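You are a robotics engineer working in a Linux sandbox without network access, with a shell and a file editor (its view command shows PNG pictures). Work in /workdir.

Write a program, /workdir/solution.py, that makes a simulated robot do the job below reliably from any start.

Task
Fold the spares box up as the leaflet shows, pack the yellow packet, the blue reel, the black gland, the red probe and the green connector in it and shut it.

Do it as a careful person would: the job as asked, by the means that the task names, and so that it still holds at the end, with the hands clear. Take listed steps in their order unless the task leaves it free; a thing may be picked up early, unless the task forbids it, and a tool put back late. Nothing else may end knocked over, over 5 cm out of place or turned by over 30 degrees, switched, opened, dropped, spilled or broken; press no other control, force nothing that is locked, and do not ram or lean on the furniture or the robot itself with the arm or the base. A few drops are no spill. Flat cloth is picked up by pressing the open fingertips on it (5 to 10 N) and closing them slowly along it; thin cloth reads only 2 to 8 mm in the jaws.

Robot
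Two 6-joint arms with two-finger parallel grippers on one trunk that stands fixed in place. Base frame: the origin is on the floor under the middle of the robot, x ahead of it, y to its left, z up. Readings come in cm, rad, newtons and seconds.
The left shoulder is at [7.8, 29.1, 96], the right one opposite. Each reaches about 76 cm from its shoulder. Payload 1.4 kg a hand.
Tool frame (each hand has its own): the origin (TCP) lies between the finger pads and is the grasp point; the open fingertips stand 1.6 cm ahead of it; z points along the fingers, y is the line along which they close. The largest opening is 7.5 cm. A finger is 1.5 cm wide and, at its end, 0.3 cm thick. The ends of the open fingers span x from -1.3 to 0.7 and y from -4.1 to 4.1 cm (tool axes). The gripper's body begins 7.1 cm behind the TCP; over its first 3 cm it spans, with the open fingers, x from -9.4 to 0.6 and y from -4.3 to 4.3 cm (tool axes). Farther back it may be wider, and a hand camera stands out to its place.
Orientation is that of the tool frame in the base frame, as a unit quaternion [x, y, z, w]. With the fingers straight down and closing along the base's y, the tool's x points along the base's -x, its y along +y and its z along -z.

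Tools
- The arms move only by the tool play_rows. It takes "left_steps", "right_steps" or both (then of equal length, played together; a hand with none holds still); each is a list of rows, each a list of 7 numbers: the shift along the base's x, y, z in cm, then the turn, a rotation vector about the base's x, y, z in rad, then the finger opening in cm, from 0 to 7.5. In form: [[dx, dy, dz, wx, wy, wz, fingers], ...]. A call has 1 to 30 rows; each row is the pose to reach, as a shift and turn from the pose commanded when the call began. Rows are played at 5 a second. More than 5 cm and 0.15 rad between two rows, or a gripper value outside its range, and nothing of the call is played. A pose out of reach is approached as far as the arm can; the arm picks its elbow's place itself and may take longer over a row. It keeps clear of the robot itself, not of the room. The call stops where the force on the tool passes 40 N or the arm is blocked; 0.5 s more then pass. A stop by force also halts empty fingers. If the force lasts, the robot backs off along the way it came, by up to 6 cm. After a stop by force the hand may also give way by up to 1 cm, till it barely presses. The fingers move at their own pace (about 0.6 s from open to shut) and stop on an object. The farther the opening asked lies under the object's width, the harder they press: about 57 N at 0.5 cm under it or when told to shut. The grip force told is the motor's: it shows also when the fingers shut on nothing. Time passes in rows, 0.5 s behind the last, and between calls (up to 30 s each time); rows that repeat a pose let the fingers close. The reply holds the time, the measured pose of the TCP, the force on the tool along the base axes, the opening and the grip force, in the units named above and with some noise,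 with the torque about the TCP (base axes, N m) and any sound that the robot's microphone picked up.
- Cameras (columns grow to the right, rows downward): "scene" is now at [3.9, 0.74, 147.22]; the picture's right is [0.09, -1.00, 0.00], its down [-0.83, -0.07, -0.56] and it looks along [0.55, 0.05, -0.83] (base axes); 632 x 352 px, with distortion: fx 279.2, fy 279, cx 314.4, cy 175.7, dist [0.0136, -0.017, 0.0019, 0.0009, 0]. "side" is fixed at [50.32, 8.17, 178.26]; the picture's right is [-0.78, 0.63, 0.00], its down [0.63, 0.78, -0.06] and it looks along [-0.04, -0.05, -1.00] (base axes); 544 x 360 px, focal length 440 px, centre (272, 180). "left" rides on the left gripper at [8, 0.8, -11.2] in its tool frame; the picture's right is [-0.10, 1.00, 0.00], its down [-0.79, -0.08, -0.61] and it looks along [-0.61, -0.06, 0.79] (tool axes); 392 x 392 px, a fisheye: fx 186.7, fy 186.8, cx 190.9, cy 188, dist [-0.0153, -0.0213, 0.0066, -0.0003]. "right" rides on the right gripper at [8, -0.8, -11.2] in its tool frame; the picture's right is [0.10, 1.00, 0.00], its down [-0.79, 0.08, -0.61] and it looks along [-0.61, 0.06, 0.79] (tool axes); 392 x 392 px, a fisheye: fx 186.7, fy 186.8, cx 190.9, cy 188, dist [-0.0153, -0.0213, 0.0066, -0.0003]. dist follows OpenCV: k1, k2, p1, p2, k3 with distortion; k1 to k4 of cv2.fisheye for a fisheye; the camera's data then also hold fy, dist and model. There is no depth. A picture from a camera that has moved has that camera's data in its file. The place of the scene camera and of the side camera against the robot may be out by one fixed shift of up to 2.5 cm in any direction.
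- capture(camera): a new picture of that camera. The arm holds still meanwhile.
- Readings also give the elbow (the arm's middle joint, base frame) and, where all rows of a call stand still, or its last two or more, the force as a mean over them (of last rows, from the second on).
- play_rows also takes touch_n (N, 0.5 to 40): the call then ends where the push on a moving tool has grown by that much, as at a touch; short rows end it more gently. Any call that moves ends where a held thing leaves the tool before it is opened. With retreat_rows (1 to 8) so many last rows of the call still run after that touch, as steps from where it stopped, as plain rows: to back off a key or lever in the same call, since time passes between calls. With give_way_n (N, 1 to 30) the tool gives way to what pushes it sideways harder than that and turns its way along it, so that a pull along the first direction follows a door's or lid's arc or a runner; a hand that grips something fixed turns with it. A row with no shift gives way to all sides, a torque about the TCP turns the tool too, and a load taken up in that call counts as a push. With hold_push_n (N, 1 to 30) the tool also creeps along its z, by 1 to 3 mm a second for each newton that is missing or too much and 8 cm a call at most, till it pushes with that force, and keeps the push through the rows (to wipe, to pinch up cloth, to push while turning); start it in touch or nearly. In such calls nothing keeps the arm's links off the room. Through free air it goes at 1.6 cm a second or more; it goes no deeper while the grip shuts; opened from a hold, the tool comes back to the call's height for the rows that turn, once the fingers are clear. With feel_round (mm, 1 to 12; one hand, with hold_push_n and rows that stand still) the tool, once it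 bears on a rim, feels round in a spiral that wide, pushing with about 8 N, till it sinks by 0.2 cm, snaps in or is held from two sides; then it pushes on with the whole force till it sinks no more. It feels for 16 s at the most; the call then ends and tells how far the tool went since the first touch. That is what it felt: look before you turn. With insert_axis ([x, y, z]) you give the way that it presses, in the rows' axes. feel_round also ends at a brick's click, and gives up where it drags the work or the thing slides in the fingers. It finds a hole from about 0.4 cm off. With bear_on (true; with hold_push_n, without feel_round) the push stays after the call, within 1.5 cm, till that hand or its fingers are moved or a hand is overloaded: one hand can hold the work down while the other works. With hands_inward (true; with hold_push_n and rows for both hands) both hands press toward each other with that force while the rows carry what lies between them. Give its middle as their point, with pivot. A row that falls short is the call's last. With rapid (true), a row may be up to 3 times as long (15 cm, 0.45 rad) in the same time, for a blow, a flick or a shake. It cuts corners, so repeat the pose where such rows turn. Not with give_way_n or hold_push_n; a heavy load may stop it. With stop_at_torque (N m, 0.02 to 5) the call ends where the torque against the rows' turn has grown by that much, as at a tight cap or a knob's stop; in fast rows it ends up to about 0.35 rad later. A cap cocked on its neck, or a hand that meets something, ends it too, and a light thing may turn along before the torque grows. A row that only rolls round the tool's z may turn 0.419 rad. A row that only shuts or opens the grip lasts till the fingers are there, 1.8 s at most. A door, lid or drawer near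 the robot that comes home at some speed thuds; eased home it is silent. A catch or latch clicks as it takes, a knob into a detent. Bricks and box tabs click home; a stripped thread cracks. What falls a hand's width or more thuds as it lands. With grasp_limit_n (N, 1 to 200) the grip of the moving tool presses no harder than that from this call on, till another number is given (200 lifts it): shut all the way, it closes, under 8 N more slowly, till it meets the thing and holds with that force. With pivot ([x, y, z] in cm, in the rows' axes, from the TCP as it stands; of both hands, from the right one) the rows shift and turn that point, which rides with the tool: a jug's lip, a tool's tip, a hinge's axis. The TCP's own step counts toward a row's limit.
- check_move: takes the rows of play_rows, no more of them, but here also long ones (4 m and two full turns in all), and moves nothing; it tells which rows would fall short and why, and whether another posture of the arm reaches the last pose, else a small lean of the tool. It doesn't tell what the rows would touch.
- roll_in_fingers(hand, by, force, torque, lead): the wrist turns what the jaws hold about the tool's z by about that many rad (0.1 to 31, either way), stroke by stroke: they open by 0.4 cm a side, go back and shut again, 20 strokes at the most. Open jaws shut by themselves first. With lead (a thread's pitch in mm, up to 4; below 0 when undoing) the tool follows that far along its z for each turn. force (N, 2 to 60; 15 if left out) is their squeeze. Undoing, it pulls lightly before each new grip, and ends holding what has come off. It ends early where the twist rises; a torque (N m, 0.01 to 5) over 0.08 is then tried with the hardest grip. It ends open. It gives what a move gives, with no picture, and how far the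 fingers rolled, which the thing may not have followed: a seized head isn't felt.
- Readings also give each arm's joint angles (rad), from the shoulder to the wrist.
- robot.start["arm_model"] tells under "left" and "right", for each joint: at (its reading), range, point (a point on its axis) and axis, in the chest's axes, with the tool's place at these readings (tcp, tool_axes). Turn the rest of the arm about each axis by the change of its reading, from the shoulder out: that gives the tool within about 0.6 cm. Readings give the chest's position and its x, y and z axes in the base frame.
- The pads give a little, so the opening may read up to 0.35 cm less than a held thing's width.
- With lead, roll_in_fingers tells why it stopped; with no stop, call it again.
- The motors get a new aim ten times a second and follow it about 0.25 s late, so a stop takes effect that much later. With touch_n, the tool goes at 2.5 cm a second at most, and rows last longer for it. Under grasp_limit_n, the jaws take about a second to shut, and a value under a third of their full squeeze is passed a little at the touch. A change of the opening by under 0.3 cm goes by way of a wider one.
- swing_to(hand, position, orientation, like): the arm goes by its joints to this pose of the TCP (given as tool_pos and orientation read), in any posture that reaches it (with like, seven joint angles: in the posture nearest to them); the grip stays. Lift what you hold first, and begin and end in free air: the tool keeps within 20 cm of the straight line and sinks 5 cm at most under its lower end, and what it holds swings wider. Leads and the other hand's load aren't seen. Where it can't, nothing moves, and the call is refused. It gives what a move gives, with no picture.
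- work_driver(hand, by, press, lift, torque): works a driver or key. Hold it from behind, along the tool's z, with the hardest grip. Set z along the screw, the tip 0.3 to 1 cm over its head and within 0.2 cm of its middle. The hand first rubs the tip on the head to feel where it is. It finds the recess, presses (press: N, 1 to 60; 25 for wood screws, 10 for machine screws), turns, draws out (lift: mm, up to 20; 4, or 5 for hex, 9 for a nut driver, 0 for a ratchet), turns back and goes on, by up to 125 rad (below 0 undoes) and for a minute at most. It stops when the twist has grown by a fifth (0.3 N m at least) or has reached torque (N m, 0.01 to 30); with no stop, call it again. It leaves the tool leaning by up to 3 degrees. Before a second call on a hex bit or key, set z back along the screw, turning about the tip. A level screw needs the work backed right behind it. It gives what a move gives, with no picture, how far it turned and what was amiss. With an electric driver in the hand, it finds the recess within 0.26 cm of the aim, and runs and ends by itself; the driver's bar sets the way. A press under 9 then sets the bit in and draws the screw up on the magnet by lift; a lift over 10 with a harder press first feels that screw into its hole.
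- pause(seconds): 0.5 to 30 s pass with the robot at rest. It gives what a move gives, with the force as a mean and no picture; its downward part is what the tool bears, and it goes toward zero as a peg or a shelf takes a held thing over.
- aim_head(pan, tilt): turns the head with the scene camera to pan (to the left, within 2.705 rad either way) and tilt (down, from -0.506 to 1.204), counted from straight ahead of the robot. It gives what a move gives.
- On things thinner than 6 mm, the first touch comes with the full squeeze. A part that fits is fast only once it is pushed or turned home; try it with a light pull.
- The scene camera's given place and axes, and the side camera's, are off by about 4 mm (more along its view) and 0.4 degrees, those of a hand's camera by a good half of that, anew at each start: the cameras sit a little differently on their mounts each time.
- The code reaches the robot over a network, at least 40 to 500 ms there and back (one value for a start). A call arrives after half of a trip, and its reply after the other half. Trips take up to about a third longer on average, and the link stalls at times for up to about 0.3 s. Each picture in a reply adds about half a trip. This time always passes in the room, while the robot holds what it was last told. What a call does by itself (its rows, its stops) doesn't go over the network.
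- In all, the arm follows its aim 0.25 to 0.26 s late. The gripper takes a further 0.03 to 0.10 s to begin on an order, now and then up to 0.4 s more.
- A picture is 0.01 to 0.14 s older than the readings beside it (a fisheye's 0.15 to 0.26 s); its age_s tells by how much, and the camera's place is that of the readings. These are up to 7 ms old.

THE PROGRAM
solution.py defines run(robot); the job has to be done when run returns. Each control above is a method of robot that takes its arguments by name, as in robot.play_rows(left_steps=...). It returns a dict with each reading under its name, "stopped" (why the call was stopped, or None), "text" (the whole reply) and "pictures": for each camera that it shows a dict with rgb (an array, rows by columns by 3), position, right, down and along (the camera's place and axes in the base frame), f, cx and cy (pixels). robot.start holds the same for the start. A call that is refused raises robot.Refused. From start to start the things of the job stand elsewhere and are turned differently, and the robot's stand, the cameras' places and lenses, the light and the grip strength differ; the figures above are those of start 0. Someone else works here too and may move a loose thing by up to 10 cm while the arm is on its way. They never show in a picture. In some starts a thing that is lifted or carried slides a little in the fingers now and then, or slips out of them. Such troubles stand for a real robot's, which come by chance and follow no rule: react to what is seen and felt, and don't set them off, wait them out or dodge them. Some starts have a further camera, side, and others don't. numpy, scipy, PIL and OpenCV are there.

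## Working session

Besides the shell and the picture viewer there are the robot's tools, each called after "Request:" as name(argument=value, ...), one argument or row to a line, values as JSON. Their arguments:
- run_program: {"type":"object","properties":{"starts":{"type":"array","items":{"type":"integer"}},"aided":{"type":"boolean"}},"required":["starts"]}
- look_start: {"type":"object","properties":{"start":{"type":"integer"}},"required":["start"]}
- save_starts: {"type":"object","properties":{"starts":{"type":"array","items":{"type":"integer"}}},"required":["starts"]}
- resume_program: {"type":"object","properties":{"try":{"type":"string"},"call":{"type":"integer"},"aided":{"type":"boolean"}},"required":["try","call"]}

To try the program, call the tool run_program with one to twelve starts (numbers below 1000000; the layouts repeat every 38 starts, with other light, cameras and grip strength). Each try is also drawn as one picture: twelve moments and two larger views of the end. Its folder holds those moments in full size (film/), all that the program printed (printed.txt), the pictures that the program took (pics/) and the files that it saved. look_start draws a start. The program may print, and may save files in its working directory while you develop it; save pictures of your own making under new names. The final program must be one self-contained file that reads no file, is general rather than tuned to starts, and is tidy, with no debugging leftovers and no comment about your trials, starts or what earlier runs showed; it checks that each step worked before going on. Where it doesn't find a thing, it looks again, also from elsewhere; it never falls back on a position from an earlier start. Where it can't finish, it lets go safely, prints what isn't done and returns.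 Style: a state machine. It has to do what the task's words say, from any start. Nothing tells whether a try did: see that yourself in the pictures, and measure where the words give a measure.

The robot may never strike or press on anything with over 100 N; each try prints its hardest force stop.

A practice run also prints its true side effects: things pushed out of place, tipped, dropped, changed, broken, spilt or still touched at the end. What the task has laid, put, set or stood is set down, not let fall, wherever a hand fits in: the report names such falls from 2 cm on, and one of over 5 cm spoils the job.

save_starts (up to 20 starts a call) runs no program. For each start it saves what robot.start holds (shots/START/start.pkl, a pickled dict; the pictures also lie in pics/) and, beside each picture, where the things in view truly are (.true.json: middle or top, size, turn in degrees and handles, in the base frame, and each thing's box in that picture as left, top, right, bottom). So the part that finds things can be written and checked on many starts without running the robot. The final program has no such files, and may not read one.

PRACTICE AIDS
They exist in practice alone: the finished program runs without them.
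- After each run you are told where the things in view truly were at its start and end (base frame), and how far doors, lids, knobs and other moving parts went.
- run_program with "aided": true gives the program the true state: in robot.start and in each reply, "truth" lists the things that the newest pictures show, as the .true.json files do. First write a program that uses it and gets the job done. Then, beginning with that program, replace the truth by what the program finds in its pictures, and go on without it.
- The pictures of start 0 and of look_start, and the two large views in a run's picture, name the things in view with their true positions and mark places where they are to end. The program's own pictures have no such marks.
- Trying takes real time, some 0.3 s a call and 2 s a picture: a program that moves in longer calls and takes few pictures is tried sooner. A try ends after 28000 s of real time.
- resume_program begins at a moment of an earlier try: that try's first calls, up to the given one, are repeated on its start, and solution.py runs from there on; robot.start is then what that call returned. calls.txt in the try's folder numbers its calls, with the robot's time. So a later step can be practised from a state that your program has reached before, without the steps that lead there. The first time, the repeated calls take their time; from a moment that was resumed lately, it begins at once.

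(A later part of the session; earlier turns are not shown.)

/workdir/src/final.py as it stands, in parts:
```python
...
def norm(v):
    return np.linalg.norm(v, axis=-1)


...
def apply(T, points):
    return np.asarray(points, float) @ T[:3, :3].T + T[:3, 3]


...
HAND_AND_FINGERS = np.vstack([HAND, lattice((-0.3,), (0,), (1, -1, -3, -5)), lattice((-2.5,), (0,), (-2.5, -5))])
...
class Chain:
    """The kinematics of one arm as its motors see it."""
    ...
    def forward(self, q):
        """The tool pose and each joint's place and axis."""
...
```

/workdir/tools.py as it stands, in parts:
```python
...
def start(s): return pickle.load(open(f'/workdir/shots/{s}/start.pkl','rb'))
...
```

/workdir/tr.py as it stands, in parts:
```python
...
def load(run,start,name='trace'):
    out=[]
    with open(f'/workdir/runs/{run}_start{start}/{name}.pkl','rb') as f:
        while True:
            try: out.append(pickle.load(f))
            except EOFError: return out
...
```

View /workdir/v/a.png

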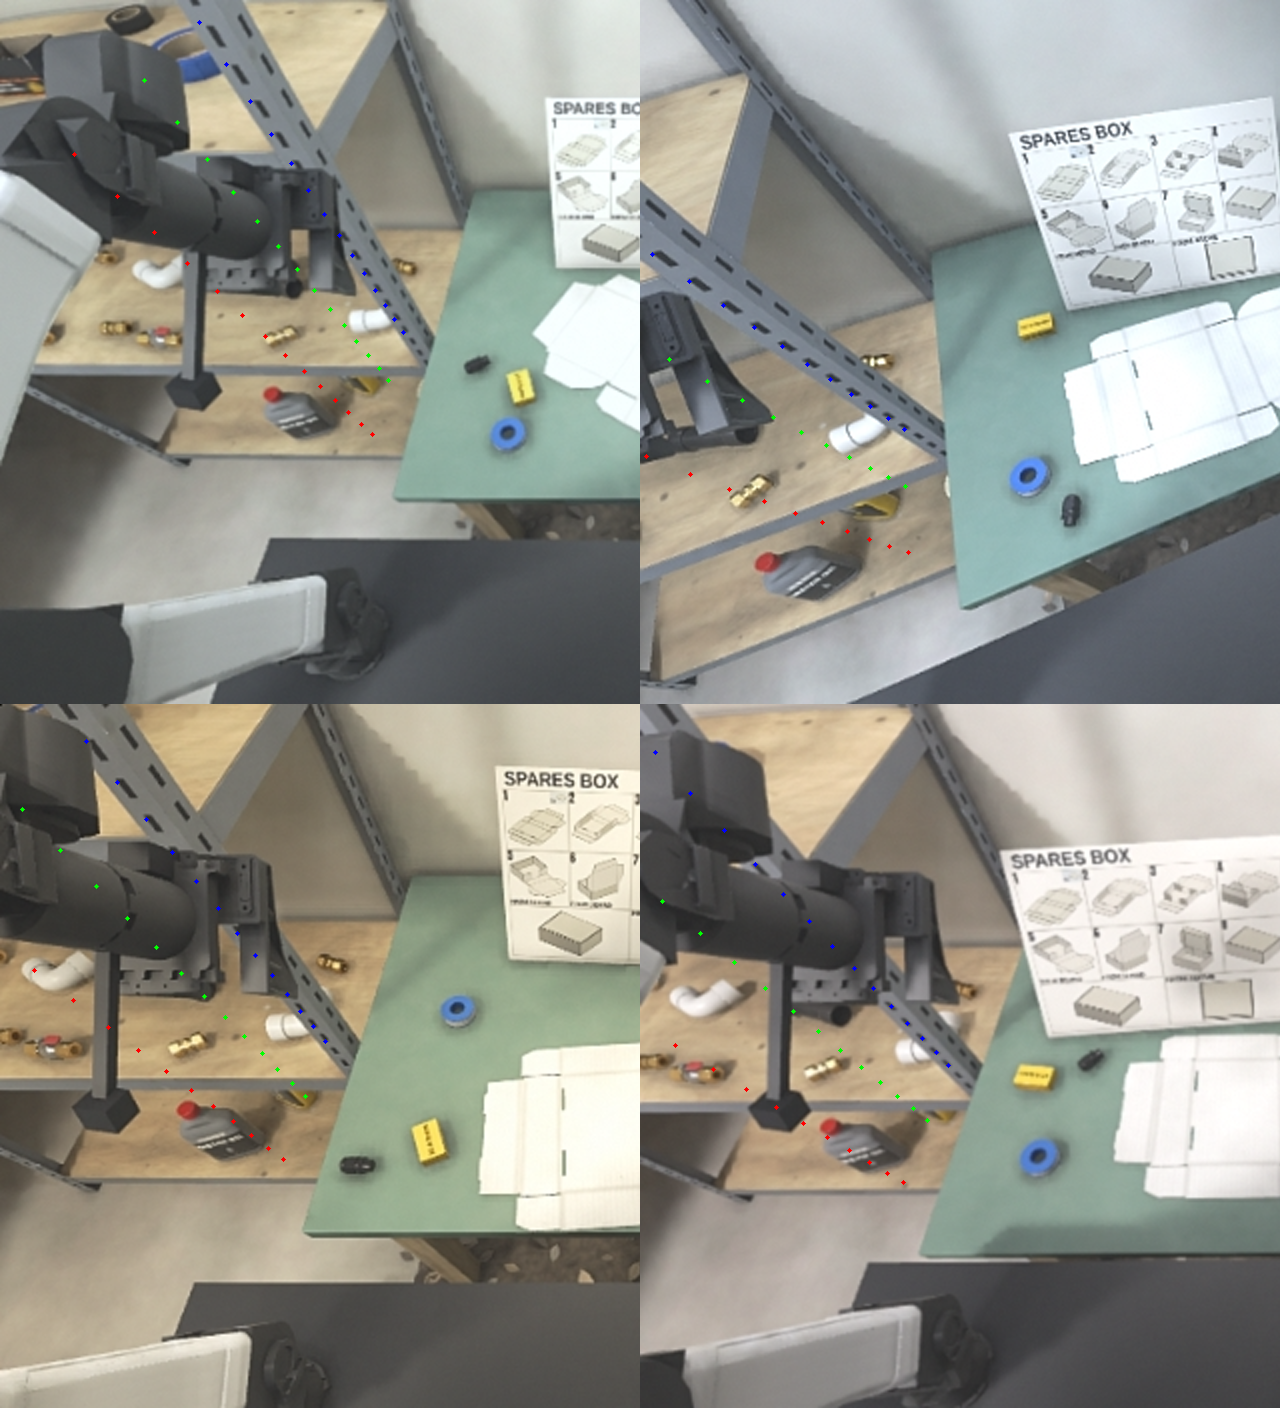

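```bash
cd /workdir
python3 - <<'E'
from tr import *
import tools
S=tools.start(33); ch={n:Chain(S['arm_model'][n],s) for n,s in (('left',1),('right',-1))}
# distances between wrists and hands over all logged moves
def body(n,a):
    q=np.array(a['q'])[[0,1,3,4,5,6]]; T,p,ax=ch[n].forward(q); return apply(T,HAND_AND_FINGERS),np.array([p[3],(p[3]+p[4])/2,p[4],p[3]*.75+p[2]*.25])
for st in (33,14,1):
  for r in load('057',st):
    (hl,wl),(hr,wr)=[body(n,r['arms'][n]) for n in ('left','right')]
    d=lambda a,b: norm(a[:,None]-b).min(1)
    m=min(d(wl,hr).min(),d(wr,hl).min())
    if (m<8 or d(wl,wr).min()<13) and r['who'][1] not in('settle',): print(st,r['n'],r['who'][1:3],'hh %.1f'%d(hl,hr).min(),'Lw-Rh',d(wl,hr),'Rw-Lh',d(wr,hl),'ww %.1f'%d(wl,wr).min(),(r['stop'] or '')[25:70])
E
grep -n "leant\|meets the other" runs/057_start33/printed.txt | cut -c1-120
```

```text
33 265 ['squeeze_front', 'tilted'] hh 3.2 Lw-Rh [16.66 12.51  8.42 22.9 ] Rw-Lh [13.77 12.22 10.66 15.77] ww 12.3 
33 271 ['squeeze_front', 'rock'] hh 2.8 Lw-Rh [16.67 12.52  8.41 22.89] Rw-Lh [13.28 11.69 10.27 15.08] ww 11.9 
33 273 ['squeeze_front', 'rock'] hh 2.9 Lw-Rh [16.66 12.5   8.39 22.89] Rw-Lh [13.37 11.8  10.36 15.2 ] ww 12.0 
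33 447 ['lift_lid', 'g'] hh 3.7 Lw-Rh [11.42  8.85  5.87 15.43] Rw-Lh [16.48 13.89 12.24 18.03] ww 11.7 
33 448 ['lift_lid', 'g'] hh 3.8 Lw-Rh [11.04  8.87  5.89 15.01] Rw-Lh [16.39 13.74 12.01 17.99] ww 11.6 
33 449 ['lift_lid', 'g'] hh 3.9 Lw-Rh [10.96  8.89  5.91 14.94] Rw-Lh [16.4  13.74 11.99 17.89] ww 11.6 
33 450 ['rise', 'lid'] hh 3.9 Lw-Rh [10.96  8.89  5.92 14.94] Rw-Lh [16.4  13.74 11.99 17.89] ww 11.6 
33 451 ['travel', 'watch'] hh 3.9 Lw-Rh [10.96  8.91  5.93 14.93] Rw-Lh [16.4  13.74 11.99 17.89] ww 11.6 
33 452 ['travel', 'watch'] hh 3.9 Lw-Rh [10.96  8.91  5.93 14.93] Rw-Lh [16.4  13.74 11.99 17.89] ww 11.6 
33 481 ['lift_lid', 'g'] hh 4.0 Lw-Rh [11.63  8.23  5.   15.76] Rw-Lh [16.65 14.19 12.67 17.11] ww 12.3 
33 482 ['lift_lid', 'g'] hh 4.3 Lw-Rh [11.24  8.07  4.87 15.22] Rw-Lh [16.66 14.12 12.52 17.06] ww 12.3 
33 483 ['lift_lid', 'g'] hh 3.7 Lw-Rh [11.32  8.5   5.12 15.48] Rw-Lh [16.4  13.93 12.41 16.9 ] ww 12.0 nd): the arm was blocked (forearm on the othe
33 484 ['rise', 'recover'] hh 3.8 Lw-Rh [11.32  8.52  5.16 15.48] Rw-Lh [16.45 13.98 12.46 16.93] ww 12.1 
33 485 ['rise', 'recover'] hh 3.8 Lw-Rh [11.41  8.6   5.24 15.57] Rw-Lh [16.5  14.04 12.54 16.98] ww 12.1 nd): the arm was blocked (hand on something o
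14 232 ['squeeze_front', 'tilted'] hh 3.2 Lw-Rh [16.35 12.24  8.21 22.59] Rw-Lh [14.3  12.7  10.89 16.68] ww 12.6 
14 236 ['squeeze_front', 'rock'] hh 3.0 Lw-Rh [16.03 11.9   7.85 22.25] Rw-Lh [13.72 12.43 10.59 16.13] ww 12.1 
14 238 ['squeeze_front', 'rock'] hh 2.7 Lw-Rh [15.9  11.78  7.75 22.12] Rw-Lh [13.58 12.22 10.34 16.04] ww 12.0 
14 249 ['travel', 'press'] hh 6.4 Lw-Rh [12.21  9.79  7.59 15.66] Rw-Lh [19.84 18.92 18.9  17.89] ww 18.1 
14 254 ['press', 'latch'] hh 2.7 Lw-Rh [14.1  11.15  8.29 18.84] Rw-Lh [13.81 14.21 13.6  12.69] ww 13.0 
14 263 ['travel', 'press'] hh 7.0 Lw-Rh [12.77  9.56  7.43 17.93] Rw-Lh [21.74 19.91 18.86 24.59] ww 18.2 
14 269 ['press', 'hold_down'] hh 7.0 Lw-Rh [12.74  9.51  7.35 17.92] Rw-Lh [21.66 19.83 18.78 24.55] ww 18.2 
14 274 ['travel', 'press'] hh 6.8 Lw-Rh [12.54  9.48  7.59 17.59] Rw-Lh [21.98 20.08 18.94 24.86] ww 18.4 
14 280 ['press', 'hold_down'] hh 6.8 Lw-Rh [12.54  9.48  7.58 17.6 ] Rw-Lh [21.97 20.07 18.92 24.85] ww 18.4 
14 281 ['leave_front', 'latch'] hh 7.1 Lw-Rh [12.43  9.46  7.73 17.43] Rw-Lh [22.08 20.11 18.89 25.04] ww 18.4 
14 282 ['leave_front', 'latch'] hh 7.1 Lw-Rh [12.43  9.46  7.73 17.43] Rw-Lh [22.08 20.11 18.89 25.04] ww 18.4 
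14 283 ['leave_front', 'latch'] hh 7.1 Lw-Rh [12.46  9.51  7.79 17.45] Rw-Lh [22.13 20.17 18.95 25.09] ww 18.5 
14 284 ['leave_front', 'latch'] hh 7.1 Lw-Rh [12.46  9.51  7.79 17.45] Rw-Lh [22.13 20.17 18.95 25.09] ww 18.5 
14 481 ['lift_lid', 'g'] hh 4.5 Lw-Rh [11.69  9.06  6.74 15.29] Rw-Lh [17.25 14.45 12.46 19.08] ww 12.0 
14 482 ['lift_lid', 'g'] hh 4.6 Lw-Rh [11.25  9.07  6.74 14.83] Rw-Lh [17.16 14.29 12.22 18.98] ww 11.9 
14 483 ['lift_lid', 'g'] hh 4.5 Lw-Rh [11.11  9.09  6.74 14.72] Rw-Lh [17.04 14.17 12.09 18.86] ww 11.7 
14 484 ['rise', 'lid'] hh 4.6 Lw-Rh [11.11  9.11  6.76 14.72] Rw-Lh [17.04 14.17 12.09 18.86] ww 11.7 
14 485 ['travel', 'watch'] hh 4.6 Lw-Rh [11.11  9.12  6.77 14.71] Rw-Lh [17.04 14.17 12.08 18.86] ww 11.7 
14 486 ['travel', 'watch'] hh 4.6 Lw-Rh [11.1   9.13  6.79 14.71] Rw-Lh [17.04 14.17 12.08 18.86] ww 11.7 
1 383 ['squeeze_front', 'tilted'] hh 3.8 Lw-Rh [16.88 12.8   8.83 23.08] Rw-Lh [14.04 12.63 10.71 16.49] ww 12.4 
1 389 ['squeeze_front', 'rock'] hh 3.6 Lw-Rh [16.86 12.75  8.74 22.98] Rw-Lh [13.61 12.25 10.41 15.95] ww 12.0 
1 391 ['squeeze_front', 'rock'] hh 3.5 Lw-Rh [16.75 12.66  8.65 22.85] Rw-Lh [13.5  12.22 10.33 15.89] ww 11.9 
99:   ! 447 row 10 (row 10: meets the other arm; short by 0.3 cm and 0.017 rad)', 'the left forearm leant on something, 
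100:   ! 448 ['the left forearm leant on something, up to 11 N: ']
101:   ! 449 row 1 (row 1: meets the other arm; short by 2.2 cm and 0.0 rad)', 'the left forearm leant on something, up 
102:   ! 450 row 1 (row 1: meets the other arm; short by 2.4 cm and 0.07 rad)', 'the left forearm leant on something, up
103:   ! 451 row 1 (row 1: meets the other arm; short by 2.5 cm and 0.0 rad)', 'the left forearm leant on something, up 
104:   ! 452 row 1 (row 1: meets the other arm; short by 1.7 cm and 0.105 rad)', 'the left forearm leant on something, u
105:   ! 453 ['the left forearm leant on something, up to 8 N: ']
111:   ! 481 row 8 (row 8: meets the other arm; short by 0.3 cm and 0.017 rad)', 'the left forearm leant on something, u
112:   ! 482 ['the left forearm leant on something, up to 8 N: ']
113:   ! 483 row 1 (row 1: meets the other arm; short by 1.8 cm and 0.0 rad)', 'the left forearm leant on something, up 
116:   ! 484 row 1 (row 1: meets the other arm; short by 0.5 cm and 0.0 rad)']
117:   ! 485 row 1 (row 1: meets the other arm; short by 0.5 cm and 0.0 rad)']
```

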